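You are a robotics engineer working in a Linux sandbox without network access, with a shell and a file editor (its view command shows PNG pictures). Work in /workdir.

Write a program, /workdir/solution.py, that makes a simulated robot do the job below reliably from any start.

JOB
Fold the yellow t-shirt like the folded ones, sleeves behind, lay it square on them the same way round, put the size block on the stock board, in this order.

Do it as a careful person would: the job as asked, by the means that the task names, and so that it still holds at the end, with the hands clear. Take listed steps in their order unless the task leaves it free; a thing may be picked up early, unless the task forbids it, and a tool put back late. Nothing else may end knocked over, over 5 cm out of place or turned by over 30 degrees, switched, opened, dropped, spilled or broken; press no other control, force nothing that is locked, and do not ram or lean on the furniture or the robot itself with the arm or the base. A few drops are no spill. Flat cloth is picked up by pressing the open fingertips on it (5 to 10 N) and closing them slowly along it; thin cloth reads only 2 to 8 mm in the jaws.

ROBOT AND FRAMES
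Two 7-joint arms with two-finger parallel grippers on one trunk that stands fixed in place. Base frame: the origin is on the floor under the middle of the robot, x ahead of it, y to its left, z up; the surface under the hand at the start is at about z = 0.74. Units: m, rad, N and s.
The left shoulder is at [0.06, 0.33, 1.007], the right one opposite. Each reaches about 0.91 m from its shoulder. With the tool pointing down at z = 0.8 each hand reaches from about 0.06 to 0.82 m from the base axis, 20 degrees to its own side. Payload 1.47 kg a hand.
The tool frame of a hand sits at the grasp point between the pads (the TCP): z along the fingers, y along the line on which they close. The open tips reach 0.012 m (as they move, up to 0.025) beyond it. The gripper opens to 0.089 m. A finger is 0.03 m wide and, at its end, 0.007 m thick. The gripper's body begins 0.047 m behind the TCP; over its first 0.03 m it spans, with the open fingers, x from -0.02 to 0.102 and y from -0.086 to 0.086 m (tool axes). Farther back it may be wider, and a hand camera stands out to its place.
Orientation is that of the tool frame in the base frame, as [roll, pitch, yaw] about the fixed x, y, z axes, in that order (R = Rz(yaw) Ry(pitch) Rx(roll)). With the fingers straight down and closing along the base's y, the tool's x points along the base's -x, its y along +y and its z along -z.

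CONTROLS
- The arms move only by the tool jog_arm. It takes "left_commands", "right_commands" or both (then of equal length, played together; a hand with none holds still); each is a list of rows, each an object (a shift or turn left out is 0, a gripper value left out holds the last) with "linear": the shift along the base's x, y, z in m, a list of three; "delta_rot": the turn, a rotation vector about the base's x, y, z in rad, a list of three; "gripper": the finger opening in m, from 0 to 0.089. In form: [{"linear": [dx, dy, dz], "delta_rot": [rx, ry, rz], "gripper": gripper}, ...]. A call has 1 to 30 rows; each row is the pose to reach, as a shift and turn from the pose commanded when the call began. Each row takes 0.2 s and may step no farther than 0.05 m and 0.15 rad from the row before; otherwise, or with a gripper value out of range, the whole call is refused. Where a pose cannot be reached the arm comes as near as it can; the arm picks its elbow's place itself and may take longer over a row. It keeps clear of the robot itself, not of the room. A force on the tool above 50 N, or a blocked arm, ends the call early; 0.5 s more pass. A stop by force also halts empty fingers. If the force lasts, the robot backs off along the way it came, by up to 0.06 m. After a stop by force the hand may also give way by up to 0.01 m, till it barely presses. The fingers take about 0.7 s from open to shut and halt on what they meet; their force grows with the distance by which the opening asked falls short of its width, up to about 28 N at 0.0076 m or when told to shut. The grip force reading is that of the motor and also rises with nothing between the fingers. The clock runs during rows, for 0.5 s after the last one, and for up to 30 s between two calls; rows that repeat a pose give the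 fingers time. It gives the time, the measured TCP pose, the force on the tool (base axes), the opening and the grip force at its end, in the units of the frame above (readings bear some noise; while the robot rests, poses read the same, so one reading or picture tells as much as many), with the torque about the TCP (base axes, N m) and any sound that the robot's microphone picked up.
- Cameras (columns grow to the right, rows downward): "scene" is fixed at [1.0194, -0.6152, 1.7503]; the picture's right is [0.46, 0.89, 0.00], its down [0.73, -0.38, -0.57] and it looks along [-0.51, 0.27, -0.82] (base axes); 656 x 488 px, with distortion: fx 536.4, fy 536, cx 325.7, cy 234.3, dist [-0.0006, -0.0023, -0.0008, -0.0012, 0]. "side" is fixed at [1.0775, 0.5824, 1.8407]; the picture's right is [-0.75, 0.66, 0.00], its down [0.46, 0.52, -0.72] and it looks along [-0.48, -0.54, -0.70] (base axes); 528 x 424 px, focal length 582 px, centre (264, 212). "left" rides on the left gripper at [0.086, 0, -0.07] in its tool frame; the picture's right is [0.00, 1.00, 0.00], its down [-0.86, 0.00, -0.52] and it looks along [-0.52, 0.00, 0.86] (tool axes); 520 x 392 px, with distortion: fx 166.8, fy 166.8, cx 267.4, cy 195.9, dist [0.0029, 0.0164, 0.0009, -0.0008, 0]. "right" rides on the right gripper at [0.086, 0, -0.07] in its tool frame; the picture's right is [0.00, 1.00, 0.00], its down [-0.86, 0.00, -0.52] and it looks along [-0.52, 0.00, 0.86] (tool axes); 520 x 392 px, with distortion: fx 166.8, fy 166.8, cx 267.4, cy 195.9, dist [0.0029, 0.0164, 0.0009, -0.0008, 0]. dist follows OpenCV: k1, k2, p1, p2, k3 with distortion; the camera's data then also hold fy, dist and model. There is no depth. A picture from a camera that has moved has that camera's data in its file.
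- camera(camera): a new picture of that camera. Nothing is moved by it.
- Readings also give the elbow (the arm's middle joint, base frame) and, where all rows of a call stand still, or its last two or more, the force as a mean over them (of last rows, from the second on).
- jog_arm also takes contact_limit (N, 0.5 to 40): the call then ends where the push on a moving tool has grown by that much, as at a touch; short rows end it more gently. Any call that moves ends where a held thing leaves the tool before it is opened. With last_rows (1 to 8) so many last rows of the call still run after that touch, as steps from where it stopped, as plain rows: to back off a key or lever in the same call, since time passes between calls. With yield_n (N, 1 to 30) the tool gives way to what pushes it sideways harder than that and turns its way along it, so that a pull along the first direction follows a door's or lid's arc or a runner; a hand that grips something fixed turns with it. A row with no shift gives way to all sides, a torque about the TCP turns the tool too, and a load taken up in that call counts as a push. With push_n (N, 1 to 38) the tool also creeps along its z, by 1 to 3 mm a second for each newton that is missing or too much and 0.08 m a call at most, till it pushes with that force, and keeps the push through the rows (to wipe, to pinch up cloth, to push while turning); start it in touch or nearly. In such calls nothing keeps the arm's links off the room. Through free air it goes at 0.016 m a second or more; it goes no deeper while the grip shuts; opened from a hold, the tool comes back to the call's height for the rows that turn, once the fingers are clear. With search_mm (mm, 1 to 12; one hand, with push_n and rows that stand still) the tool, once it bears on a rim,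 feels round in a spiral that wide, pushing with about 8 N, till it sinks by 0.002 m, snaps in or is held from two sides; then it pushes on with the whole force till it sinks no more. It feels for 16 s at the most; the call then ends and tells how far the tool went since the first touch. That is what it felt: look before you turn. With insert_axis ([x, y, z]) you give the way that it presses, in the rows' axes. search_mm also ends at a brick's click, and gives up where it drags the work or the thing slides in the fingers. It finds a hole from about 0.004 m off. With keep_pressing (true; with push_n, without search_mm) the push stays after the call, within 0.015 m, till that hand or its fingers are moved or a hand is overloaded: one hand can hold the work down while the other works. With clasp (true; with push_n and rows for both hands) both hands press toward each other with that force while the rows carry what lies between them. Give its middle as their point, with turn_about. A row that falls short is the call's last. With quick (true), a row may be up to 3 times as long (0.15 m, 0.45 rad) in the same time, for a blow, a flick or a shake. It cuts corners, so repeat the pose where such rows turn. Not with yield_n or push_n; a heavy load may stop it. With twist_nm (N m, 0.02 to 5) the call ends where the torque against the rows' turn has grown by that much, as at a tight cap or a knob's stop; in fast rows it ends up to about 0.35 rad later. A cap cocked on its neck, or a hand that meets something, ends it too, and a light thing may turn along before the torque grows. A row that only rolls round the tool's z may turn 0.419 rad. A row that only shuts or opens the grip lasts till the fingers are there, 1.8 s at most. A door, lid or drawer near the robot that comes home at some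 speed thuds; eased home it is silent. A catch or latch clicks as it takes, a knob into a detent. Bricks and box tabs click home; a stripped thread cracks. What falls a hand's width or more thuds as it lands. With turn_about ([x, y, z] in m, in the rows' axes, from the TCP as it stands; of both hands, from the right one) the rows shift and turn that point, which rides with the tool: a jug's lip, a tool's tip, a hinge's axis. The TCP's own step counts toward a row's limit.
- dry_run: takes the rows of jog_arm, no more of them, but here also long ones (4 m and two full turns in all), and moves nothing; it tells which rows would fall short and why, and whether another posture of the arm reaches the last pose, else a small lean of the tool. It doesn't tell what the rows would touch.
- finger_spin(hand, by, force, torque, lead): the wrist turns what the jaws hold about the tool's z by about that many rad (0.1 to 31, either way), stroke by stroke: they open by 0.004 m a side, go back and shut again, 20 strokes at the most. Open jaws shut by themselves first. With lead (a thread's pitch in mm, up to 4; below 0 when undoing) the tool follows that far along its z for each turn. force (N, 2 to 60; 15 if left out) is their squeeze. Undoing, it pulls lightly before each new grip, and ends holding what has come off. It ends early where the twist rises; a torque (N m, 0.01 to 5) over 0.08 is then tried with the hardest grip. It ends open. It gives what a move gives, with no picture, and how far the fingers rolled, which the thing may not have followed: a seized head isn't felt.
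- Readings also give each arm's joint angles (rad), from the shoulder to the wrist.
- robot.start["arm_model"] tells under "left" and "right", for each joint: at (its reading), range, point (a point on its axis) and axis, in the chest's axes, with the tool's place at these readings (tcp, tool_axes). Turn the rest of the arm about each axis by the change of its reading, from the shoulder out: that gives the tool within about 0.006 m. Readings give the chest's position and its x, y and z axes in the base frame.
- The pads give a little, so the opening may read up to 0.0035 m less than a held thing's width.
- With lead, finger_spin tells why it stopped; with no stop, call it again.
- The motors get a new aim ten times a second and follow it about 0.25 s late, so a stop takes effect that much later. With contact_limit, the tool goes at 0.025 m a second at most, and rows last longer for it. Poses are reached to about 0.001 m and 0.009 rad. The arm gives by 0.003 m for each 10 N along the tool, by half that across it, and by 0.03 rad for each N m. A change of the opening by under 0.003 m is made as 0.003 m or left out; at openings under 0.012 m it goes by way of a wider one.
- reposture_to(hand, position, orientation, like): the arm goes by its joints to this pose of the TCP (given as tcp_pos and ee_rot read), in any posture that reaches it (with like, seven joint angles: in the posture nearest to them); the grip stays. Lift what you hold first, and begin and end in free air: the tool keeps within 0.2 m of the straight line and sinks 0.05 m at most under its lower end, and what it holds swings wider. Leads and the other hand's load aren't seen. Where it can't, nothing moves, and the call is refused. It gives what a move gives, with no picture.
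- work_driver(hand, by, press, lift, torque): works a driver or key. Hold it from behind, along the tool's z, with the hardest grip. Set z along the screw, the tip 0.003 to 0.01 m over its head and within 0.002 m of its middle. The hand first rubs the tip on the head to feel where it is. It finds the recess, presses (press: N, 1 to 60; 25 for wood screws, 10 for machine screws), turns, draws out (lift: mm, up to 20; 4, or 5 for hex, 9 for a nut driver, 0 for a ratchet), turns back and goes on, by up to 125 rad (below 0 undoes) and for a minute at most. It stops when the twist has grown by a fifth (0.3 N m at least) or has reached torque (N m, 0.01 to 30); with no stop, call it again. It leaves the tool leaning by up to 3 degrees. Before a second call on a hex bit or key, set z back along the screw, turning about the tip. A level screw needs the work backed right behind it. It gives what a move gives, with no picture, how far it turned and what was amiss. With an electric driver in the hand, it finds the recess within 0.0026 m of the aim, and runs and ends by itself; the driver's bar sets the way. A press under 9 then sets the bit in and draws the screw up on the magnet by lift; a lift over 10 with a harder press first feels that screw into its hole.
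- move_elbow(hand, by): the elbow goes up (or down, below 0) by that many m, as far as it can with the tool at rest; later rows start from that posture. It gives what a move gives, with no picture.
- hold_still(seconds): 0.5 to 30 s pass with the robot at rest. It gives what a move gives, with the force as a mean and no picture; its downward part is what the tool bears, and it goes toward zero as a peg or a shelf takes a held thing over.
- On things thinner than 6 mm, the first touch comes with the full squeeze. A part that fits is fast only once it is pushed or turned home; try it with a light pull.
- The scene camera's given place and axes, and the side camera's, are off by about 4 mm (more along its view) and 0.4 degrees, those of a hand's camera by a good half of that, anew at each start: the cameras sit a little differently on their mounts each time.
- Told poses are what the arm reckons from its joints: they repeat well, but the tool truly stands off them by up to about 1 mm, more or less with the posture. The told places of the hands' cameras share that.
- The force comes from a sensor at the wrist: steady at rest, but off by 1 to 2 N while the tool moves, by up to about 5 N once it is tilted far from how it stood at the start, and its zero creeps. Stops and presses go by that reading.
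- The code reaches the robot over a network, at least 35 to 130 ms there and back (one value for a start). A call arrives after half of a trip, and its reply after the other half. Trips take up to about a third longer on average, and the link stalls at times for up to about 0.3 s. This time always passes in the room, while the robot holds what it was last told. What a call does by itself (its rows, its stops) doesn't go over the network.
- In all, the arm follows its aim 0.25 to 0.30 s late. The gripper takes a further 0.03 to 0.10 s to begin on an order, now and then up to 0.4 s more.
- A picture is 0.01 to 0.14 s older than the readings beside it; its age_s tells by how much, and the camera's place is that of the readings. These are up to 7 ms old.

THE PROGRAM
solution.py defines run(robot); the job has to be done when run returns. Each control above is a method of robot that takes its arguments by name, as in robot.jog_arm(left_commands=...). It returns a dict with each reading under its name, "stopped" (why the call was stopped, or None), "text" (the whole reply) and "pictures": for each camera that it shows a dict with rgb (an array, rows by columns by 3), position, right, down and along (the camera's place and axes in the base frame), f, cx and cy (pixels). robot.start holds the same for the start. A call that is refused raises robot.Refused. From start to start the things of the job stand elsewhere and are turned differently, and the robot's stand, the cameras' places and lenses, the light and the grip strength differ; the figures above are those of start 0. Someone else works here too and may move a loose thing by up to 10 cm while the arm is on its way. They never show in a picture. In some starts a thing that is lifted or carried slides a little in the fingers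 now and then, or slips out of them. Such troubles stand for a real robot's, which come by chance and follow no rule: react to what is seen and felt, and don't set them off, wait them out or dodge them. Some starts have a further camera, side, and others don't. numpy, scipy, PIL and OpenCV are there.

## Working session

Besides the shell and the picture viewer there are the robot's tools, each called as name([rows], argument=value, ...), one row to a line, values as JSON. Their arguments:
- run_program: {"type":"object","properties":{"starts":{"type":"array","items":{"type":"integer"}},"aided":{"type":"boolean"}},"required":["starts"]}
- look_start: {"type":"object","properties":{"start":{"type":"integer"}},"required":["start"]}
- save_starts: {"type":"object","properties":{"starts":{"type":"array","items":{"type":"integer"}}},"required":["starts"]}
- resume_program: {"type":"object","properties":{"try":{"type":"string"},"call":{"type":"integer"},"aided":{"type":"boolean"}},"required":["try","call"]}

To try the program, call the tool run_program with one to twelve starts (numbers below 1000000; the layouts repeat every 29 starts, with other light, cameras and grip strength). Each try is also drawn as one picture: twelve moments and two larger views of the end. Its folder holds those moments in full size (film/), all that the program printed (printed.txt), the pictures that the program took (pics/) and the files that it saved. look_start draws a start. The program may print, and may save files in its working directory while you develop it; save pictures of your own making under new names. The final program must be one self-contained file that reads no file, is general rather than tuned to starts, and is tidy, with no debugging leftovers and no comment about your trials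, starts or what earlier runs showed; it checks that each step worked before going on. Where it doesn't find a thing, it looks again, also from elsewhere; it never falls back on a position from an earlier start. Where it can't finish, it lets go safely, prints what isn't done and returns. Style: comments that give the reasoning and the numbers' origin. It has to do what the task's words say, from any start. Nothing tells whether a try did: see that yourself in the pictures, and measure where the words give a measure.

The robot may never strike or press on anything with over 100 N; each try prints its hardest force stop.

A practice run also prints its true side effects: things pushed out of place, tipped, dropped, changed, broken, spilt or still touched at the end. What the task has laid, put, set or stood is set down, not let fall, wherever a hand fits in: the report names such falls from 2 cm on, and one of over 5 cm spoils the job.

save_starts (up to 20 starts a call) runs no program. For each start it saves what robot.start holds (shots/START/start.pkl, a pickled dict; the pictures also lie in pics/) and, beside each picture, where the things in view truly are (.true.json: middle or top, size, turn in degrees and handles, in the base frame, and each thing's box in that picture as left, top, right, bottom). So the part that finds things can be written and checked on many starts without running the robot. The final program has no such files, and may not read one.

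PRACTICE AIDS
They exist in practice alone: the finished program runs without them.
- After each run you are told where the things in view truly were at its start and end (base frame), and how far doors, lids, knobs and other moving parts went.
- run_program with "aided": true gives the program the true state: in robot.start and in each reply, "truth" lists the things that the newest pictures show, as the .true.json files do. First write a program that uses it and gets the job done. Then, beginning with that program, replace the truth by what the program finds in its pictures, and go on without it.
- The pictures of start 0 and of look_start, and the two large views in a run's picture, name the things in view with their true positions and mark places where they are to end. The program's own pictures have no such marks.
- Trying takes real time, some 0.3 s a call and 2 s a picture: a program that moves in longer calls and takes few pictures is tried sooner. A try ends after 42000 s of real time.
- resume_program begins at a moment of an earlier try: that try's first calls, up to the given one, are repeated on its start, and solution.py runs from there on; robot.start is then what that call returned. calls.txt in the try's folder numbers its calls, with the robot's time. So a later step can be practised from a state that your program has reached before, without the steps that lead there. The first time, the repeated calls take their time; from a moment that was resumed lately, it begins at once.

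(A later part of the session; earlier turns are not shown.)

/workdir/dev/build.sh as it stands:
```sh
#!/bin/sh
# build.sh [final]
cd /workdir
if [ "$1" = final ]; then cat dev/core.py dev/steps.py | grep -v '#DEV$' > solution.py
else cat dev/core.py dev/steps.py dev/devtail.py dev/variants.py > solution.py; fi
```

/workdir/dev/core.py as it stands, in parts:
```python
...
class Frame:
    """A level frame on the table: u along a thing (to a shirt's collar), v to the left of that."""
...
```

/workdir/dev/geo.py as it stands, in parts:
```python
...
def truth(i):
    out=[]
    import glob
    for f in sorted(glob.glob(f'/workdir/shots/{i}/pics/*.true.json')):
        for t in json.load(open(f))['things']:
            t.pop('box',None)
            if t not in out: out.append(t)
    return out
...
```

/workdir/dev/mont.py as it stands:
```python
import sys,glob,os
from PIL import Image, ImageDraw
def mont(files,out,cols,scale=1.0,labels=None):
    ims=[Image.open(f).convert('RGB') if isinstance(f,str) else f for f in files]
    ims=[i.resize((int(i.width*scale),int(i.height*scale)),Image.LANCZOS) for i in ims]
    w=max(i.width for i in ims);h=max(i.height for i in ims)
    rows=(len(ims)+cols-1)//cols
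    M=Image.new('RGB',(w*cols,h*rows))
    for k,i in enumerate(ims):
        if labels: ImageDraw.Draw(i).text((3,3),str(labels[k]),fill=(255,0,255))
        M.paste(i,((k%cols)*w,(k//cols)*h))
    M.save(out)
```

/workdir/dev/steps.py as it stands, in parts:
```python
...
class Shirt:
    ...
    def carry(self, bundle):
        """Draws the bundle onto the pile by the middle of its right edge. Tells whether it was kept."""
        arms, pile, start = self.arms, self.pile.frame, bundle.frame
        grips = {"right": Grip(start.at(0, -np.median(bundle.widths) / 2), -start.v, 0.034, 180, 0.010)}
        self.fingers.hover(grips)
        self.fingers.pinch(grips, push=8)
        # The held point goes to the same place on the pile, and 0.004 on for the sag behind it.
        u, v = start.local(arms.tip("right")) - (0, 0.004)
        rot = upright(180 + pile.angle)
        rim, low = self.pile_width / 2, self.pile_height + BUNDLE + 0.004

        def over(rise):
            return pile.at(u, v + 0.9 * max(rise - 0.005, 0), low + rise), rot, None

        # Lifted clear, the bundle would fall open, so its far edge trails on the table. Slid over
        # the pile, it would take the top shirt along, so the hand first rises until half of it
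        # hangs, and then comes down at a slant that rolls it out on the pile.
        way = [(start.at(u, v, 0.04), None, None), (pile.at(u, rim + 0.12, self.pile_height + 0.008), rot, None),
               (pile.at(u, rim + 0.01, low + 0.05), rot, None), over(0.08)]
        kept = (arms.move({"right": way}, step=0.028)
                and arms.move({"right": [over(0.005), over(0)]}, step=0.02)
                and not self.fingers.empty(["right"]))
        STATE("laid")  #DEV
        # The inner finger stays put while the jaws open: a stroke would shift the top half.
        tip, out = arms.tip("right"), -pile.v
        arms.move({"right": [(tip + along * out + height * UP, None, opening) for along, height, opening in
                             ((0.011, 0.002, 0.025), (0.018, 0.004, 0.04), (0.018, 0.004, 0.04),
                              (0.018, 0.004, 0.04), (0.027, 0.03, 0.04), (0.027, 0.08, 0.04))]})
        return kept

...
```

```bash
cd /workdir && for s in 84 43 39 44 61 64 50 70 46 45 57 34; do echo "== $s: $(cat runs/016_start$s/printed.txt)"; grep -E "ON PILE|off |ASTRAY|STOP|SEARCH|REPOSTURE|TRUTH end|block now" runs/016_start$s/log.txt | cut -c1-230; done; cat dev/onpile.py
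```

```text
== 84: 
[5 4s] REPOSTURE right None
[8 12s] STOP stopped in row 18 (right hand): the force on the tool changed by as much as was asked; the commanded pose now 
[34 55s] REPOSTURE right None
[85 161s] ON PILE [0.002,0.004] 1.418 0.223 [0.186,0.187,0.188,0.19,0.191,0.193,0.193,0.194,0.193,0.192,0.192,0.194]
[85 161s] off 0.011 3548 3069 0.020
[104 192s] STOP stopped in row 5 (right hand): the force on the tool changed by as much as was asked; the commanded pose now l
[107 196s] block now [0.463,-0.781,0.74]
[110 200s] TRUTH end {'centre': [0.607, -0.761, 0.798], 'corners': [[0.699, -0.656, 0.791], [0.503, -0.671, 0.798], [0.52, -0.853, 0.799], [0.713, -0.845, 0.81]], 'top_z': 0.818, 'own_corners': [[0.703, -0.712, 0.796], [0.698, -0.
== 43: 
[5 4s] REPOSTURE right None
[9 13s] STOP stopped in row 18 (right hand): the force on the tool changed by as much as was asked; the commanded pose now 
[84 154s] ON PILE [0.003,0.001] 3.169 0.226 [0.189,0.187,0.184,0.185,0.186,0.188,0.189,0.189,0.19,0.191,0.193,0.195]
[84 154s] off 0.010 3334 2951 0.007
[97 175s] STOP stopped in row 5 (right hand): the force on the tool changed by as much as was asked; the commanded pose now l
[100 179s] block now [0.45,-0.667,0.74]
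[103 182s] TRUTH end {'centre': [0.606, -0.659, 0.798], 'corners': [[0.698, -0.556, 0.792], [0.497, -0.576, 0.806], [0.522, -0.761, 0.79], [0.71, -0.744, 0.802]], 'top_z': 0.817, 'own_corners': [[0.701, -0.616, 0.796], [0.705, -0.
== 39: 
[5 4s] REPOSTURE right None
[9 14s] STOP stopped in row 18 (right hand): the force on the tool changed by as much as was asked; the commanded pose now 
[84 162s] ON PILE [-0.003,0.005] 1.430 0.223 [0.181,0.181,0.182,0.183,0.185,0.187,0.187,0.186,0.187,0.186,0.184,0.183]
[84 162s] off 0.008 3216 2675 0.014
[97 183s] STOP stopped in row 5 (right hand): the force on the tool changed by as much as was asked; the commanded pose now l
[100 188s] block now [0.401,-0.827,0.74]
[103 192s] TRUTH end {'centre': [0.547, -0.8, 0.798], 'corners': [[0.633, -0.694, 0.801], [0.435, -0.727, 0.792], [0.474, -0.9, 0.808], [0.667, -0.862, 0.804]], 'top_z': 0.817, 'own_corners': [[0.633, -0.737, 0.796], [0.644, -0.81
== 44: 
[5 4s] REPOSTURE right None
[9 13s] STOP stopped in row 19 (right hand): the force on the tool changed by as much as was asked; the commanded pose now 
[84 156s] ON PILE [-0.001,0.003] -1.335 0.229 [0.183,0.18,0.181,0.184,0.186,0.187,0.188,0.188,0.188,0.187,0.188,0.188]
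[84 156s] off 0.004 3545 2977 0.013
[97 178s] STOP stopped in row 6 (right hand): the force on the tool changed by as much as was asked; the commanded pose now l
[100 182s] block now [0.402,-0.8,0.74]
[103 186s] TRUTH end {'centre': [0.547, -0.78, 0.797], 'corners': [[0.639, -0.676, 0.801], [0.439, -0.696, 0.799], [0.462, -0.876, 0.794], [0.661, -0.855, 0.802]], 'top_z': 0.814, 'own_corners': [[0.637, -0.733, 0.798], [0.64, -0.
== 61: 
[5 4s] REPOSTURE right None
[9 13s] STOP stopped in row 18 (right hand): the force on the tool changed by as much as was asked; the commanded pose now 
[84 151s] ON PILE [-0.0,0.0] 0.307 0.224 [0.191,0.192,0.195,0.197,0.197,0.197,0.196,0.197,0.198,0.198,0.198,0.2]
[84 151s] off 0.007 3257 2906 0.007
[97 173s] STOP stopped in row 6 (right hand): the force on the tool changed by as much as was asked; the commanded pose now l
[100 177s] block now [0.461,-0.671,0.74]
[103 181s] TRUTH end {'centre': [0.607, -0.663, 0.797], 'corners': [[0.7, -0.563, 0.803], [0.5, -0.573, 0.801], [0.522, -0.76, 0.799], [0.714, -0.755, 0.81]], 'top_z': 0.817, 'own_corners': [[0.692, -0.628, 0.796], [0.701, -0.7, 0
== 64: 
[5 5s] REPOSTURE right None
[9 15s] STOP stopped in row 19 (right hand): the force on the tool changed by as much as was asked; the commanded pose now 
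[84 167s] ON PILE [0.001,0.004] 0.205 0.224 [0.185,0.185,0.184,0.185,0.186,0.185,0.184,0.183,0.184,0.185,0.186,0.187]
[84 167s] off 0.007 3200 2610 0.020
[97 190s] STOP stopped in row 6 (right hand): the force on the tool changed by as much as was asked; the commanded pose now l
[100 195s] block now [0.509,-0.68,0.74]
[103 199s] TRUTH end {'centre': [0.654, -0.635, 0.797], 'corners': [[0.726, -0.521, 0.799], [0.538, -0.57, 0.792], [0.589, -0.75, 0.798], [0.781, -0.695, 0.814]], 'top_z': 0.817, 'own_corners': [[0.729, -0.589, 0.797], [0.745, -0.
== 50: 
[5 4s] REPOSTURE right None
[9 13s] STOP stopped in row 18 (right hand): the force on the tool changed by as much as was asked; the commanded pose now 
[35 59s] REPOSTURE right None
[86 160s] ON PILE [-0.002,0.003] -1.553 0.222 [0.195,0.197,0.198,0.198,0.199,0.196,0.194,0.194,0.193,0.193,0.193,0.193]
[86 160s] off 0.012 3370 2870 0.018
[99 184s] STOP stopped in row 5 (right hand): the force on the tool changed by as much as was asked; the commanded pose now l
[102 188s] block now [0.504,-0.616,0.74]
[105 192s] TRUTH end {'centre': [0.653, -0.612, 0.797], 'corners': [[0.751, -0.514, 0.797], [0.561, -0.514, 0.787], [0.561, -0.7, 0.799], [0.757, -0.701, 0.811]], 'top_z': 0.815, 'own_corners': [[0.743, -0.569, 0.796], [0.737, -0.
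== 70: 
[5 4s] REPOSTURE right None
[9 13s] STOP stopped in row 18 (right hand): the force on the tool changed by as much as was asked; the commanded pose now 
[35 62s] REPOSTURE right None
[86 165s] ON PILE [0.001,-0.001] 0.336 0.222 [0.189,0.19,0.189,0.189,0.19,0.192,0.193,0.194,0.195,0.194,0.194,0.194]
[86 165s] off 0.009 3613 2894 0.017
[99 188s] STOP stopped in row 6 (right hand): the force on the tool changed by as much as was asked; the commanded pose now l
[102 191s] block now [0.516,-0.667,0.74]
[105 195s] TRUTH end {'centre': [0.657, -0.667, 0.797], 'corners': [[0.752, -0.568, 0.792], [0.562, -0.572, 0.791], [0.566, -0.759, 0.804], [0.765, -0.758, 0.811]], 'top_z': 0.817, 'own_corners': [[0.746, -0.637, 0.796], [0.748, -
== 46: 
[5 4s] REPOSTURE right None
[9 13s] STOP stopped in row 19 (right hand): the force on the tool changed by as much as was asked; the commanded pose now 
[44 70s] REPOSTURE right None
[86 160s] ON PILE [0.009,0.005] 1.061 0.225 [0.19,0.188,0.189,0.189,0.19,0.191,0.192,0.192,0.192,0.191,0.191,0.191]
[86 160s] off 0.010 3805 3124 0.026
[99 181s] STOP stopped in row 5 (right hand): the force on the tool changed by as much as was asked; the commanded pose now l
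[102 185s] block now [0.458,-0.713,0.74]
[105 189s] TRUTH end {'centre': [0.614, -0.711, 0.798], 'corners': [[0.708, -0.61, 0.796], [0.511, -0.621, 0.796], [0.528, -0.807, 0.795], [0.72, -0.798, 0.802]], 'top_z': 0.819, 'own_corners': [[0.709, -0.668, 0.797], [0.703, -0.
== 45: 
[5 4s] REPOSTURE right None
[9 13s] STOP stopped in row 18 (right hand): the force on the tool changed by as much as was asked; the commanded pose now 
[35 58s] REPOSTURE right None
[86 154s] ON PILE [0.004,-0.002] 0.570 0.225 [0.193,0.191,0.191,0.192,0.192,0.192,0.193,0.195,0.196,0.196,0.197,0.2]
[86 154s] off 0.009 3643 2981 0.022
[99 175s] STOP stopped in row 5 (right hand): the force on the tool changed by as much as was asked; the commanded pose now l
[102 179s] block now [0.466,-0.744,0.74]
[105 183s] TRUTH end {'centre': [0.605, -0.704, 0.798], 'corners': [[0.672, -0.58, 0.803], [0.48, -0.643, 0.797], [0.541, -0.821, 0.798], [0.732, -0.76, 0.81]], 'top_z': 0.82, 'own_corners': [[0.681, -0.654, 0.804], [0.698, -0.715
== 57: 
[5 4s] REPOSTURE right None
[9 13s] STOP stopped in row 18 (right hand): the force on the tool changed by as much as was asked; the commanded pose now 
[44 72s] REPOSTURE right None
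[86 160s] ON PILE [-0.002,0.003] 1.092 0.224 [0.189,0.187,0.186,0.188,0.188,0.188,0.189,0.189,0.19,0.19,0.192,0.193]
[86 160s] off 0.010 3263 2825 0.007
[99 181s] STOP stopped in row 6 (right hand): the force on the tool changed by as much as was asked; the commanded pose now l
[102 185s] block now [0.456,-0.734,0.74]
[105 189s] TRUTH end {'centre': [0.6, -0.696, 0.798], 'corners': [[0.673, -0.583, 0.795], [0.483, -0.63, 0.796], [0.527, -0.809, 0.796], [0.723, -0.76, 0.811]], 'top_z': 0.816, 'own_corners': [[0.682, -0.651, 0.798], [0.698, -0.71
== 34: 
[5 4s] REPOSTURE right None
[9 13s] STOP stopped in row 19 (right hand): the force on the tool changed by as much as was asked; the commanded pose now 
[84 163s] ON PILE [0.005,0.003] 0.022 0.221 [0.187,0.186,0.185,0.187,0.188,0.189,0.191,0.191,0.192,0.192,0.193,0.195]
[84 163s] off 0.010 3425 2798 0.019
[97 185s] STOP stopped in row 5 (right hand): the force on the tool changed by as much as was asked; the commanded pose now l
[100 189s] block now [0.505,-0.697,0.74]
[103 193s] TRUTH end {'centre': [0.659, -0.685, 0.797], 'corners': [[0.743, -0.576, 0.791], [0.545, -0.607, 0.795], [0.58, -0.79, 0.792], [0.775, -0.762, 0.807]], 'top_z': 0.814, 'own_corners': [[0.749, -0.634, 0.797], [0.756, -0.
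"""onpile.py RUN start...: hand-camera pictures over the pile after the lay-down (K=-1 last, -2 the one before; BUNDLE=1) -> dev/m2.png"""
import sys,glob,os,re; sys.path.insert(0,'/workdir/dev')
from mont import mont
from geo import *
from PIL import Image
run=sys.argv[1]; ims=[];labs=[]
for K in eval(os.environ.get('K','-1')+','):
  for st in sys.argv[2:]:
    d=f'/workdir/runs/{run}_start{st}'; C=[(f,loadpic(f)) for f in sorted(glob.glob(f'{d}/pics/*_right.png'))[1:]]
    b=[t for t in truth(int(st)%29) if t['name']=='stock board'][0]; a=np.radians(b['yaw']+90); U=np.array([np.cos(a),np.sin(a)]); W=np.array([-U[1],U[0]])
    pc=np.array(b.get('top',b.get('centre'))[:2])+0.036*U+0.002*W
    over=[(f,c) for f,c in C if np.linalg.norm(np.array(c['position'][:2])-pc)<0.045 and c['position'][2]>1.09]
    bund=[(f,c) for f,c in C if abs(c['position'][2]-1.04)<0.006 and c['position'][1]>pc[1]+0.2]
    res=float(os.environ.get('RES',0.001))
    for f,c in (bund[-1:] if os.environ.get('BUNDLE') else over[K:][:1]):
        x,y=c['position'][:2] if os.environ.get('BUNDLE') else pc
        if os.environ.get('BUNDLE'): im=ortho(c,0.755,x-0.15,x+0.15,y-0.13,y+0.13,res)
        else:
            B=(x-0.16,x+0.15,y-0.15,y+0.13); im=ortho(c,0.797,*B,res).copy()
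            for su in(-1,1):
                for sv in(-1,1):
                    p=pc+su*0.1145*U+sv*0.0945*W; cv2.circle(im,(int((B[3]-p[1])/res),int((B[1]-p[0])/res)),2,(0,0,255),-1)
        ims.append(Image.fromarray(im)); labs.append(f'{st}/{os.path.basename(f)[:3]}')
mont(ims,'/workdir/dev/m2.png',6,labels=labs)
```

```bash
cd /workdir && python3 dev/onpile.py 016 84 43 39 44 61 64 50 70 46 45 57 34 && python3 -c "
from PIL import Image; print(Image.open('dev/m2.png').size)"
```

```text
(1680, 622)
```

View /workdir/dev/m2.png

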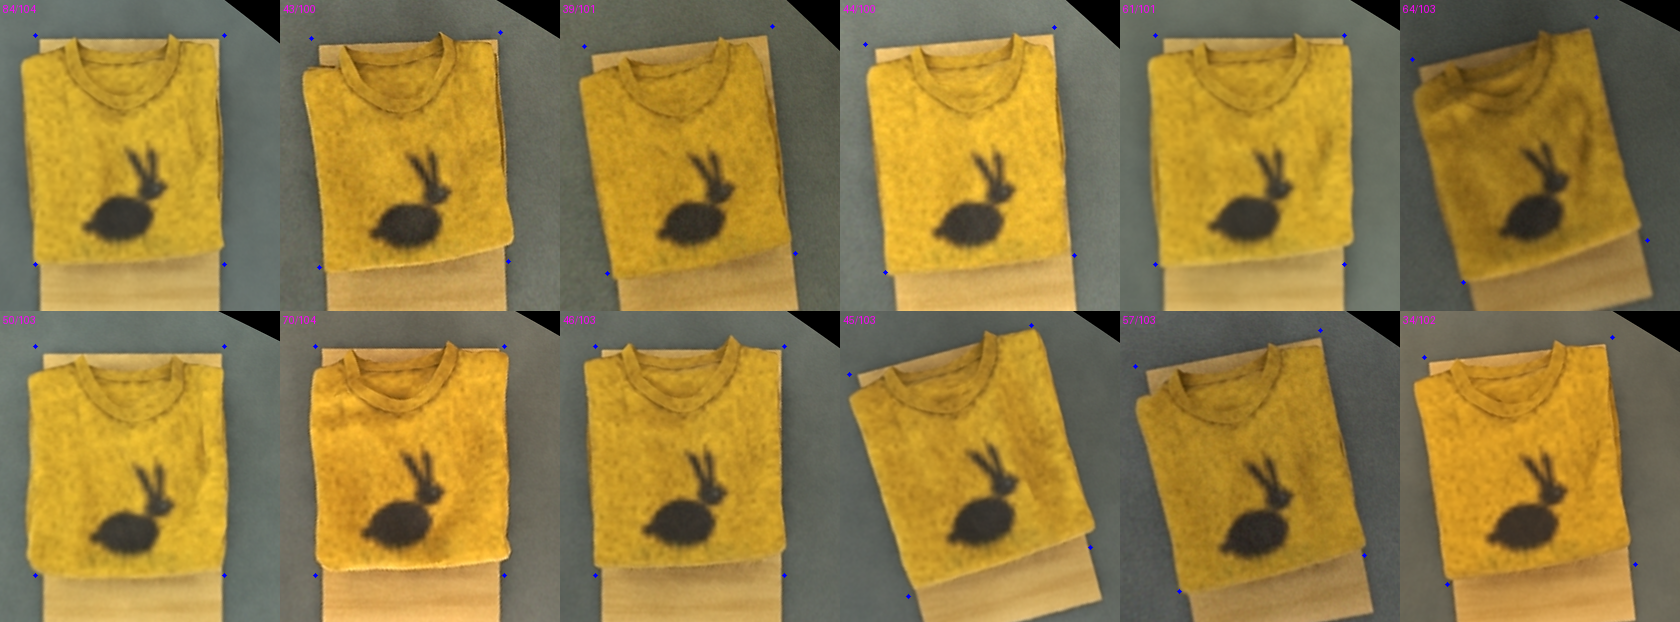

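View /workdir/runs/016_start43/film.png

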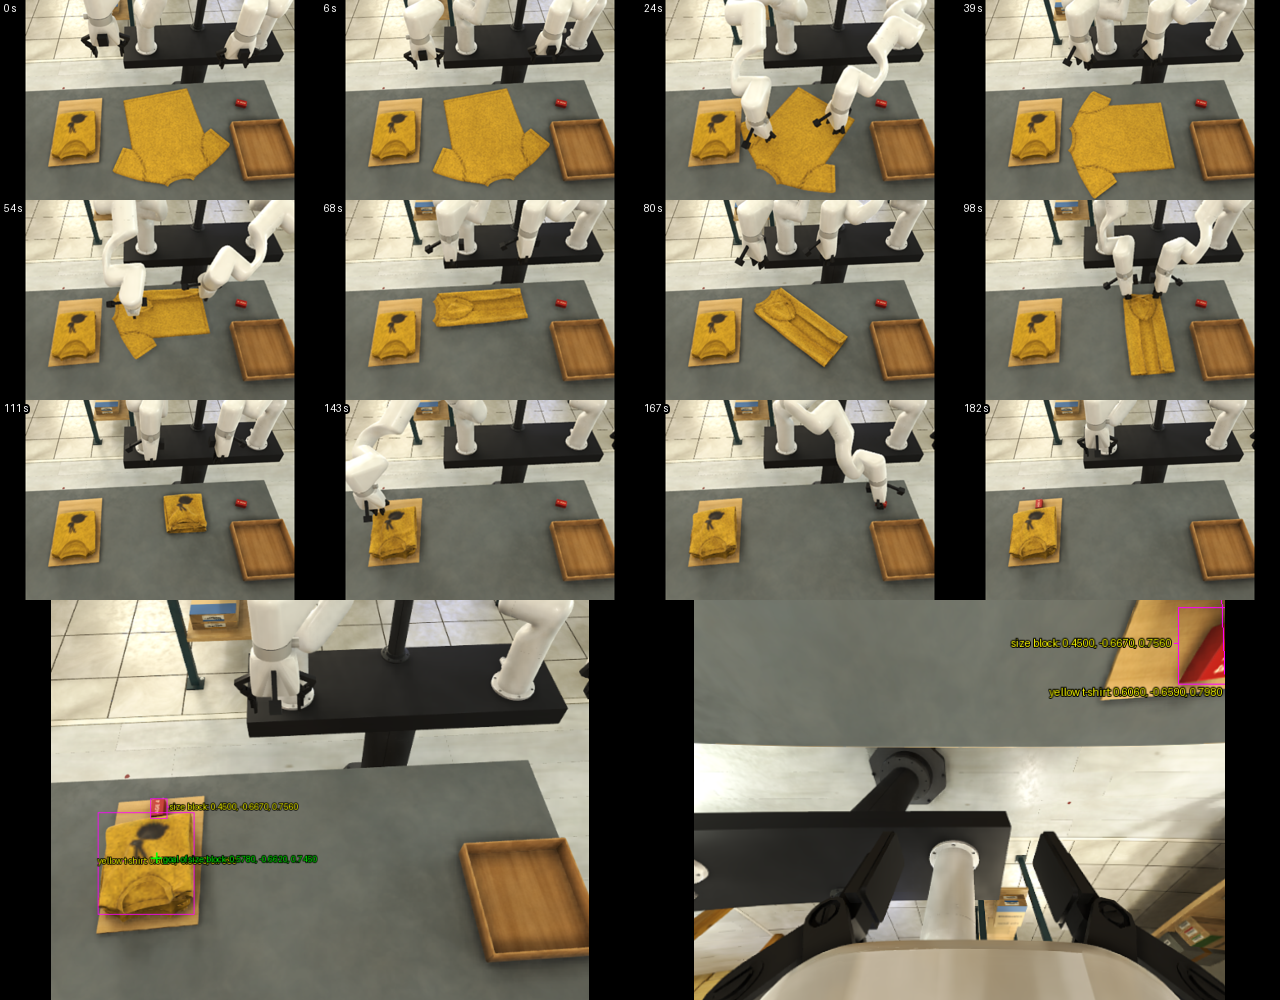

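```bash
cd /workdir && BUNDLE=1 python3 dev/onpile.py 016 84 43 39 44 61 64 50 70 46 45 57 34; cp dev/m2.png dev/m3.png; K=0 python3 dev/onpile.py 016 84 43 39 44 61 64; grep -hE "TRUTH|truth" runs/016_start84/log.txt | cut -c1-700; python3 - <<'E'
import sys; sys.path.insert(0,'dev')
from geo import *
for t in truth(26): print(t)
E
```

```text
[73 125s] TRUTH bundle {'centre': [0.521, -0.266, 0.753], 'corners': [[0.623, -0.175, 0.761], [0.424, -0.172, 0.752], [0.439, -0.361, 0.748], [0.615, -0.36, 0.751]], 'top_z': 0.779, 'own_corners': [[0.619, -0.231, 0.75], [0.612, -0.293, 0.754], [0.537, -0.306, 0.752], [0.532, -0.275, 0.755]], 'lies_open': 0.27, 'neck': [0.629, -0.268, 0.745]}
[85 161s] TRUTH on pile {'centre': [0.607, -0.761, 0.798], 'corners': [[0.699, -0.656, 0.791], [0.503, -0.671, 0.798], [0.52, -0.853, 0.799], [0.712, -0.845, 0.81]], 'top_z': 0.818, 'own_corners': [[0.703, -0.712, 0.796], [0.698, -0.79, 0.8], [0.625, -0.802, 0.803], [0.625, -0.772, 0.801]], 'lies_open': 0.28, 'neck': [0.714, -0.76, 0.791]}
[85 161s] truth on pile [0.616,-0.763,0.776] -89.000
[85 161s] truth on pile [0.623,-0.768,0.755] -91.000
[110 200s] TRUTH end {'centre': [0.607, -0.761, 0.798], 'corners': [[0.699, -0.656, 0.791], [0.503, -0.671, 0.798], [0.52, -0.853, 0.799], [0.713, -0.845, 0.81]], 'top_z': 0.818, 'own_corners': [[0.703, -0.712, 0.796], [0.698, -0.79, 0.8], [0.625, -0.802, 0.803], [0.625, -0.772, 0.801]], 'lies_open': 0.28, 'neck': [0.714, -0.76, 0.791]}
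{'name': 'yellow t-shirt', 'centre': [0.619, -0.355, 0.742], 'corners': [[0.838, -0.172, 0.742], [0.485, -0.112, 0.742], [0.524, -0.616, 0.743], [0.863, -0.504, 0.742]], 'top_z': 0.748, 'own_corners': [[0.838, -0.172, 0.742], [0.863, -0.504, 0.742], [0.524, -0.616, 0.743], [0.485, -0.112, 0.742]], 'lies_open': 1.0, 'neck': [0.417, -0.371, 0.742]}
{'name': 'size block', 'centre': [0.509, 0.042, 0.751], 'size': [0.05, 0.03, 0.022], 'yaw': -86.0, 'tilt': 0, 'foot_top_z': [0.74, 0.762]}
{'name': 'stock board', 'top': [0.58, -0.765, 0.745], 'size': [0.2, 0.32], 'yaw': -90.0}
```

View /workdir/dev/m3.png

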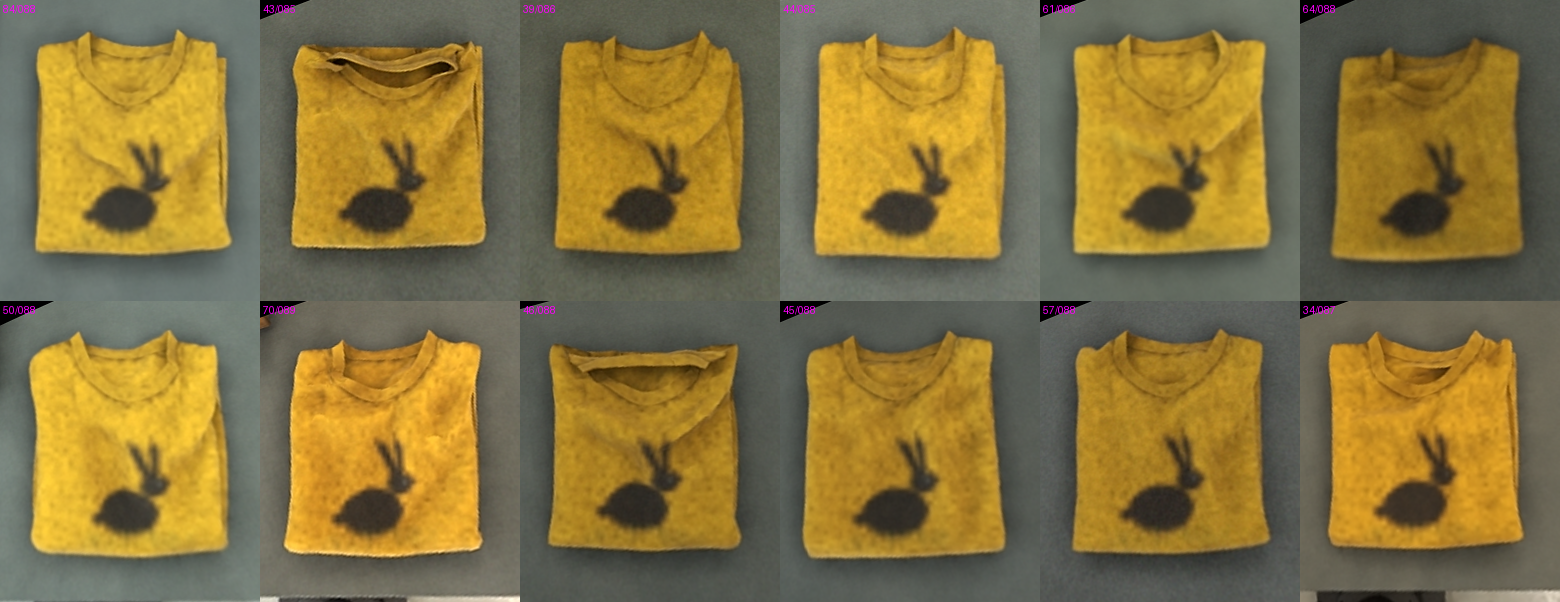

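View /workdir/dev/m2.png

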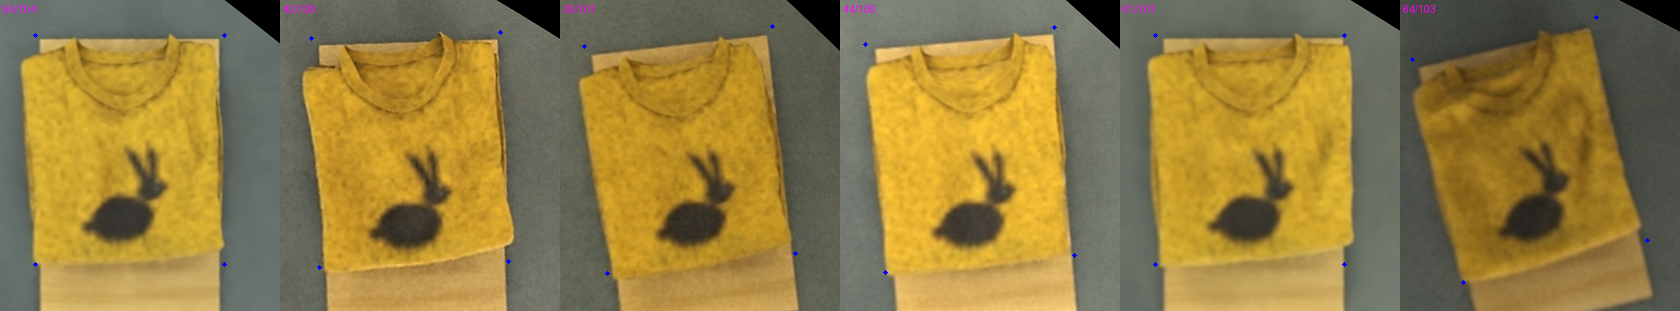

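```bash
cd /workdir && cat > dev/skew.py <<'E'
import sys,re,glob,ast; sys.path.insert(0,'/workdir/dev')
import numpy as np
from geo import truth
rows=[]
for run in sys.argv[1:]:
  for d in sorted(glob.glob(f'/workdir/runs/{run}_start*')):
    st=int(d.split('start')[1]); L=open(d+'/log.txt').read().split('\n')
    b=[t for t in truth(st%29) if t['name']=='stock board'][0]; a=np.radians(b['yaw']+90.7); U=np.array([np.cos(a),np.sin(a)]); W=np.array([-U[1],U[0]])
    a0=np.radians(b['yaw']+90); pc=np.array(b.get('top',b.get('centre'))[:2])+0.036*np.array([np.cos(a0),np.sin(a0)])+0.002*W
    e=[l for l in L if 'TRUTH end' in l]
    if not e: continue
    t=ast.literal_eval(e[0][e[0].index('{'):]); C=np.array(t['corners'])[:,:2]-pc; C=np.c_[C@U,C@W]
    pick=lambda su,sv: C[np.argmax(C@(su,sv))]
    FL,NL,NR,FR=pick(1,1),pick(-1,1),pick(-1,-1),pick(1,-1)
    ang=lambda v,r:(np.degrees(np.arctan2(v[1],v[0]))-r+180)%360-180
    A=[ang(FL-NL,0),ang(FR-NR,0),ang(NL-NR,90),ang(FL-FR,90)]
    n=np.array(t['neck'][:2])-pc
    row=[*A,*(1000*np.r_[FL,NL,NR,FR,n@U,n@W]),1000*t['top_z']]; rows.append(row)
    print(run,'%4d'%st,' '.join('%5.1f'%x for x in A),'|',' '.join('%5d'%x for x in row[4:]))
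print('mean    ',' '.join('%5.1f'%x for x in np.mean(rows,0))); print('sd      ',' '.join('%5.1f'%x for x in np.std(rows,0)))
E
echo "          left right near far | FL(u,v) NL NR FR neck top"; python3 dev/skew.py 012; python3 dev/skew.py 016; grep -h "pile F" runs/016_start84/log.txt
```

```text
          left right near far | FL(u,v) NL NR FR neck top
012   30   1.5   1.9   5.7   2.7 |    89    97  -114    91   -95   -93    98   -87    99     3   820
012   39   2.1   3.3   5.9   5.9 |    85   100  -110    93   -91   -83   103   -72   102    13   815
012   51   3.6   3.6   2.7   4.8 |    82    98  -111    86  -102  -100    98   -87    95     9   815
012   52   0.5  -0.7   2.0   3.2 |    89    99  -105    98   -99   -90    99   -93   103     5   817
012   61   2.6  -0.1   4.2   2.8 |    84    99  -108    91   -95   -94    93   -95    97    -8   817
012   64  -0.7   0.4   1.1   2.7 |    91    92  -108    95  -104   -88   100   -87   102     5   816
012   65   2.3   4.3   3.0   4.7 |    83    95  -106    88   -97   -97    98   -83    99     2   821
012   67   5.6   5.7   6.0   3.0 |    88   102  -110    83   -90  -104    98   -85   101     9   814
012   70  -2.4  -4.6   1.7  -0.4 |    95    92  -101   101   -96   -86    93  -102   102    -1   817
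012   71   1.6   2.5   3.0   3.3 |    88    92  -108    87   -99  -100    98   -92   103     2   815
012   78  -0.3  -0.9   2.4   0.6 |    92    92  -107    93   -99   -91    94   -94    96     5   824
012   84  -1.3  -0.7  -0.7  -0.4 |   100    95   -96   100   -99   -85    98   -88   108     2   816
mean       1.2   1.2   3.1   2.7  89.3  96.8 -107.5  92.5 -97.5 -93.3  98.1 -89.1 101.0   4.3 817.2
sd         2.1   2.7   2.0   1.9   5.0   3.5   4.4   5.4   3.9   6.4   2.7   7.1   3.3   5.3   2.8
016   34   2.2   1.5   4.1   3.1 |    90   101  -109    93   -95   -92   100   -87    99     5   814
016   39   2.8   4.4   6.0   4.7 |    83    98  -117    88   -98   -87    97   -72    93     3   817
016   43   3.0   2.5   5.0   1.0 |    88    98  -112    88   -96   -97    91   -89   100     9   817
016   44   0.0   0.3   1.6   1.3 |    87    94  -113    94  -108   -86    91   -85    99    -6   814
016   45   2.5   2.0   3.2   2.7 |    89    98  -112    89  -101   -98    98   -91    98     1   820
016   46   2.5   2.0   4.5   3.0 |    93   101  -103    93   -89   -92   102   -86   104     5   819
016   50  -0.7  -1.0  -0.7   1.1 |    86    97  -103   100  -106   -85    89   -89    94     0   815
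016   57   2.2   2.3   2.1   4.1 |    81    97  -114    90  -107   -94    94   -85    96     5   816
016   61   2.2   0.8   6.0   3.5 |    85    98  -114    91   -95   -95    96   -93   100     0   817
016   64   0.9   2.3   2.1   3.8 |    86    96  -107    93  -100   -93    98   -85    98     6   817
016   70   0.5  -0.4   0.5   3.2 |    87    93  -102    92  -101   -94    97   -96   100     6   817
016   84   3.7   1.7   4.6   3.5 |    84   105  -111    93   -97   -88    96   -83    98     1   818
mean       1.8   1.5   3.3   2.9  87.0  98.6 -110.3  92.4 -99.8 -92.4  96.5 -87.2  98.6   3.4 816.8
sd         1.3   1.4   2.1   1.2   3.1   3.1   4.6   3.1   5.4   4.1   3.8   5.6   2.8   3.9   1.7
[11 14s] pile F(0.615,-0.761,1.5) 0.223 0.182
[71 121s] pile F(0.615,-0.761,1.4) 0.222 0.181
```

```bash
cd /workdir && cp dev/steps.py dev/steps_016.py && cp dev/core.py dev/core_016.py && python3 - <<'E'
p='dev/steps.py'; s=open(p).read()
old="""        arms, pile, start = self.arms, self.pile.frame, bundle.frame
"""
new="""        arms, start = self.arms, bundle.frame
        # The collar's end, with the sleeves in it, lags by 2 degrees, so the aim is turned against that.
        pile = Frame(self.pile.frame.origin, self.pile.frame.angle - 2)
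"""
assert old in s; s=s.replace(old,new); open(p,'w').write(s)
E
sh dev/build.sh final; wc -l solution.py; awk '{ if (length($0)>105) print FILENAME": "FNR": "length($0) }' solution.py; grep -n "DEV\|LOG\|STATE\|TRUTH\|open(" solution.py; python3 -m pyflakes solution.py 2>&1 | head; cat dev/fake.py
```

```text
1140 solution.py
solution.py: 572: 107
solution.py: 599: 109
solution.py: 644: 113
solution.py: 666: 108
solution.py: 699: 112
solution.py: 748: 112
solution.py: 793: 115
solution.py: 861: 106
solution.py: 863: 112
solution.py: 953: 113
solution.py: 960: 107
solution.py: 995: 113
solution.py: 1005: 110
solution.py: 1094: 110
solution.py: 1100: 109
solution.py: 1108: 108
solution.py: 1114: 106
716:    def find_open(self, guess):
772:            frame = self.find_open(stage)
python3.13: No module named pyflakes
"""Stand-in for the robot with a crude cloth (points that slide and mirror) and flat-colour pictures: catches logic errors before a slow try."""
import sys,os,numpy as np,importlib.util,cv2
sys.path.insert(0,'/workdir/dev')
from geo import *; from kin import *
from PIL import Image
HALF=[(0,.167),(.272,.167),(.252,.207),(.343,.26),(.452,.055),(.434,0)]
POLY=np.array(HALF+[(u,-v) for u,v in HALF[-2::-1]])
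def rect(c,size,yaw):
    a=np.radians(yaw); u=np.array([np.cos(a),np.sin(a)]); v=np.array([-u[1],u[0]])
    return np.array([np.array(c[:2])+su*u*size[0]/2+sv*v*size[1]/2 for su,sv in((1,1),(1,-1),(-1,-1),(-1,1))])
def rigid(A,B):
    A,B=np.array(A),np.array(B); a=0
    if len(A)>1: d,e=A[1]-A[0],B[1]-B[0]; a=np.arctan2(e[1],e[0])-np.arctan2(d[1],d[0])
    return a,A.mean(0),B.mean(0)
def apply(P,a,c0,c1): return (P-c0)@np.array([[np.cos(a),np.sin(a)],[-np.sin(a),np.cos(a)]])+c1
class Fake:
    class Refused(Exception): pass
    def __init__(s,i):
        s.start=load(i); T=s.start['truth']=truth(i); s.S=dict(s.start); s.t=0; s.n=0; s.i=i; s.binlog={}
        s.arm={h:Arm(s.start,h) for h in('left','right')}; s.q={h:s.arm[h].q0.copy() for h in s.arm}
        s.P={h:(np.array(s.S[h+'_tcp_pos']),Rot.from_euler('xyz',s.S[h+'_ee_rot']).as_matrix()) for h in s.arm}
        g=lambda n:[t for t in T if t['name']==n]
        t=g('yellow t-shirt')[0]; c=np.array(t['own_corners'])[:,:2]; o=(c[0]+c[1])/2; u=np.array(t['neck'][:2])-o; u/=np.linalg.norm(u)
        m=cv2.fillPoly(np.zeros((300,300),np.uint8),[np.round(POLY/0.002+(5,150)).astype(np.int32)],1); r,cc=np.nonzero(m)
        s.C=o+np.outer((cc-5)*0.002,u)+np.outer((r-150)*0.002,[-u[1],u[0]]); s.held={}
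        bd=g('stock board')[0]; bc=np.array(bd.get('top',bd.get('centre'))[:2]); a=np.radians(bd['yaw']+90)
        s.edge=round(bc[0]-0.24,2); s.board=rect(bc,(0.21,0.33),bd['yaw']); s.pc=bc+0.036*np.array([np.cos(a),np.sin(a)]); s.pile=rect(s.pc,(0.189,0.229),bd['yaw']+1)
        b=g('size block')[0]; s.block=rect(b['centre'],(0.05,0.03),b['yaw']); s.bz=0.762; s.hasblock=None
        b=g('plywood shirt bin'); s.bin=rect(b[0]['centre'],b[0]['size'],b[0]['yaw']) if b else None; s.binT=b[0] if b else None; s.binmin=(1,0,'')
    def rep(s):
        s.S=dict(s.S); s.S['clock']=s.t; s.S['pictures']={}; s.S['stopped']=None; s.S['text']=''; s.n+=1
        for h,(p,R) in s.P.items(): s.S[h+'_tcp_pos']=list(p); s.S[h+'_ee_rot']=list(Rot.from_matrix(R).as_euler('xyz')); s.S[h+'_joint angles']=list(s.q[h])
        return s.S
    def tip(s,h): return s.P[h][0]+0.025*s.P[h][1][:,2]
    def jog_arm(s,left_commands=None,right_commands=None,**kw):
        if left_commands and right_commands: assert len(left_commands)==len(right_commands)
        hit=False
        if 'contact_limit' in kw and right_commands and np.linalg.norm(s.tip('right')[:2]-s.pc)<0.09:
            keep=[r for r in right_commands if s.tip('right')[2]+r['linear'][2]>0.787]; hit=len(keep)<len(right_commands); right_commands=keep
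        t0={h:s.tip(h) for h in s.P}; R0s={h:s.P[h][1] for h in s.P}; top={}; g={}; tips={}
        for h,rows in(('left',left_commands),('right',right_commands)):
            if not rows: continue
            assert len(rows)<=30; p0,R0=s.P[h]; pl,Rl=p0,R0; worst=0; top[h]=0; tips[h]=[]
            for r in rows:
                p=p0+r.get('linear',[0,0,0]); R=Rot.from_rotvec(r.get('delta_rot',[0,0,0])).as_matrix()@R0
                k=3 if kw.get('quick') else 1
                assert np.linalg.norm(p-pl)<=0.05001*k,('step',h,np.linalg.norm(p-pl)); assert Rot.from_matrix(R@Rl.T).magnitude()<=0.1501*k,('turn',h)
                if 'gripper' in r: assert 0<=r['gripper']<=0.089; g[h]=r['gripper']
                s.q[h],e=s.arm[h].ik(p,R,s.q[h],60)
                if e>0.002:
                    az=np.arctan2(p[1]-s.arm[h].pt[0][1],p[0]-0.06)*s.arm[h].ax[0][2]
                    for j7 in (-2,0,2):
                        q2,e2=s.arm[h].ik(p,R,np.array([az,0.6,0,1.5,0,0.9,j7]),100)
                        if e2<e: s.q[h],e=q2,e2
                if e>worst: worst=e;wp=p
                if s.binT:
                    o=g.get(h,0.089); L=np.array([(x,y,z) for x in np.linspace(-0.02,0.102,7) for y in np.linspace(-0.086,0.086,9) for z in(-0.047,-0.077)]+[(x,sy*(o/2+0.007+(0.025-z)*0.3),z) for x in(-0.015,0.015) for sy in(1,-1) for z in np.linspace(-0.047,0.024,6)])
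                    W=p+L@R.T; a=np.radians(s.binT['yaw']); D=W[:,:2]-s.binT['centre'][:2]; uu=D@[np.cos(a),np.sin(a)]; vv=D@[-np.sin(a),np.cos(a)]
                    q=np.c_[abs(uu)-s.binT['size'][0]/2,abs(vv)-s.binT['size'][1]/2,W[:,2]-0.79]; dd=(np.linalg.norm(np.maximum(q,0),axis=1)+np.minimum(q.max(1),0)).min()
                    if dd<0.02: s.binlog[(s.n+1,h)]=min(s.binlog.get((s.n+1,h),1),round(dd,3))
                pl,Rl=p,R; top[h]=max(top[h],p[2]+0.025*R[2,2]); tips[h].append((p,R))
            if worst>0.002: print('   FAKE: call',s.n+1,'short',h,round(worst,3),np.round(wp,3),np.round(s.q[h],2))
            s.P[h]=(p,R); n=len(rows)
        d=min(np.linalg.norm(a[0]-k*a[1][:,2]-b[0]+l*b[1][:,2]) for j in range(n) for a,b in [[tips[h][j] if h in tips else s.P[h] for h in s.P]] for k in(0,0.1,0.2) for l in(0,0.1,0.2))
        if d<0.13: print('   FAKE: call',s.n+1,'hands',round(d,3),'apart')
        H=[h for h in g if h in s.held and g[h]<0.005]
        if H:
            A=[t0[h][:2] for h in H]; B=[s.tip(h)[:2] for h in H]
            if len(H)==2 and max(top[h]-max(t0[h][2],s.tip(h)[2]) for h in H)>0.02:
                M=[(s.C[s.held[h]]+s.tip(h)[:2])/2 for h in H]; e=M[1]-M[0]; nrm=np.array([-e[1],e[0]])/np.linalg.norm(e)
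                if nrm@(A[0]+A[1]-2*M[0])<0: nrm=-nrm
                dd=np.maximum((s.C-M[0])@nrm,0); s.C=s.C-2*np.outer(dd,nrm)
            else:
                a,c0,c1=rigid(A,B)
                if len(H)==1: Rr=s.P[H[0]][1][:,1]; Rq=R0s[H[0]][:,1]; a=np.arctan2(Rr[1],Rr[0])-np.arctan2(Rq[1],Rq[0])
                s.C=apply(s.C,a,c0,c1)
        elif s.hasblock in g and g[s.hasblock]<s.S[s.hasblock+'_width']+0.001:
            h=s.hasblock; Rr=s.P[h][1][:,1]; Rq=R0s[h][:,1]; s.block=apply(s.block,np.arctan2(Rr[1],Rr[0])-np.arctan2(Rq[1],Rq[0]),t0[h][:2],s.tip(h)[:2]); s.bz+=s.tip(h)[2]-t0[h][2]
        elif 'push_n' in kw and min(g.values())>0.01 and len(g)==2: s.C=apply(s.C,*rigid([t0[h][:2] for h in g],[s.tip(h)[:2] for h in g]))
        for h in g:
            if g[h]>=0.005: s.held.pop(h,None)
            elif 'push_n' in kw:
                dd=np.linalg.norm(s.C-s.tip(h)[:2],axis=1)
                if dd.min()<0.004: s.held[h]=dd.argmin()
                else: print('   FAKE: pinch missed',h,dd.min())
            if s.hasblock==h and g[h]>=s.S[h+'_width']+0.001: s.hasblock=None; print('   FAKE: block left at',s.block.mean(0).round(3),round(s.bz,3))
            elif g[h]<0.03 and np.linalg.norm(s.block.mean(0)-s.tip(h)[:2])<0.015 and s.tip(h)[2]<s.bz: s.hasblock=h
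            s.S[h+'_width']=float(np.ptp(s.block@s.P[h][1][:2,1])) if s.hasblock==h else max(g[h],0.003 if h in s.held else 0)
        s.t+=0.2*n+0.65; r=s.rep(); r['stopped']='touch' if hit else None; return r
    def reposture_to(s,hand,position,orientation,like):
        R=Rot.from_euler('xyz',orientation).as_matrix(); s.q[hand],e=s.arm[hand].ik(np.array(position),R,np.array(like)); s.P[hand]=(np.array(position),R)
        print('   FAKE: reposture',hand,np.round(like,2),np.round(s.q[hand],2),round(e,4)); s.t+=3; return s.rep()
    def camera(s,camera):
        s.t+=0.15; r=s.rep(); c=dict(s.start['pictures'][camera])
        if camera in s.P:
            p,R=s.P[camera]; c.update(position=p+R@[0.086,0,-0.07],right=R@[0,1,0],down=R@[-0.857,0,-0.515],along=R@[-0.515,0,0.857])
        c.pop('dist',None); hh,ww=c['rgb'].shape[:2]; X,Y=np.meshgrid(np.arange(ww),np.arange(hh))
        ray=np.array(c['along'])+np.multiply.outer((X-c['cx'])/c['f'],c['right'])+np.multiply.outer((Y-c['cy'])/c.get('fy',c['f']),c['down'])
        im=np.zeros((hh,ww,3),np.uint8); im[:]=(205,203,195)
        def draw(z,col,poly=None,pts=None):
            m=np.zeros((1000,1000),np.uint8); f=lambda P:np.round((P-(0,-1.2))/0.002).astype(np.int32)
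            if poly is not None: cv2.fillPoly(m,[f(poly)],1)
            else: k=f(pts); m[k[:,1],k[:,0]]=1; m=cv2.morphologyEx(m,cv2.MORPH_CLOSE,np.ones((3,3)))
            t=(z-c['position'][2])/np.minimum(ray[...,2],-1e-3); W=((np.array(c['position'])[:2]+t[...,None]*ray[...,:2]-(0,-1.2))/0.002).astype(np.float32)
            im[cv2.remap(m,W[...,0],W[...,1],cv2.INTER_NEAREST)>0]=col
        draw(0.74,(100,102,92),np.array([(s.edge,-1.1),(s.edge,0.4),(1.2,0.4),(1.2,-1.1)])); draw(0.745,(210,165,98),s.board)
        if s.bin is not None: draw(0.77,(165,110,58),s.bin)
        on=np.linalg.norm(s.C.mean(0)-s.pc)<0.08
        draw(0.784,(205,150,42),s.pile); draw(0.795 if on else 0.745,(205,150,42),pts=s.C); draw(0.797 if on else 0.787,(50,45,40),rect(s.pc-(0.04,0),(0.06,0.05),0)); draw(s.bz,(170,35,25),s.block)
        c['rgb']=im; r['pictures']={camera:c}
        if os.environ.get('SAVE'): Image.fromarray(im).save(f'{s.n:03d}_{camera}.png')
        return r
if __name__=='__main__':
    for i in sys.argv[1:]:
        d=f'/tmp/fake/{i}'; os.system(f'rm -rf {d}; mkdir -p {d}'); os.chdir(d)
        sp=importlib.util.spec_from_file_location('sol','/workdir/solution.py'); m=importlib.util.module_from_spec(sp); sp.loader.exec_module(m)
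        print('== start',i); F=Fake(int(i)); m.run(F); print('   bin',{k:float(v) for k,v in F.binlog.items()}); print('   sim time',round(F.t),'calls',F.n,'cloth-pile',((F.C.max(0)+F.C.min(0))/2-s.pc).round(3) if 0 else ((F.C.max(0)+F.C.min(0))/2-F.pc).round(3))
```

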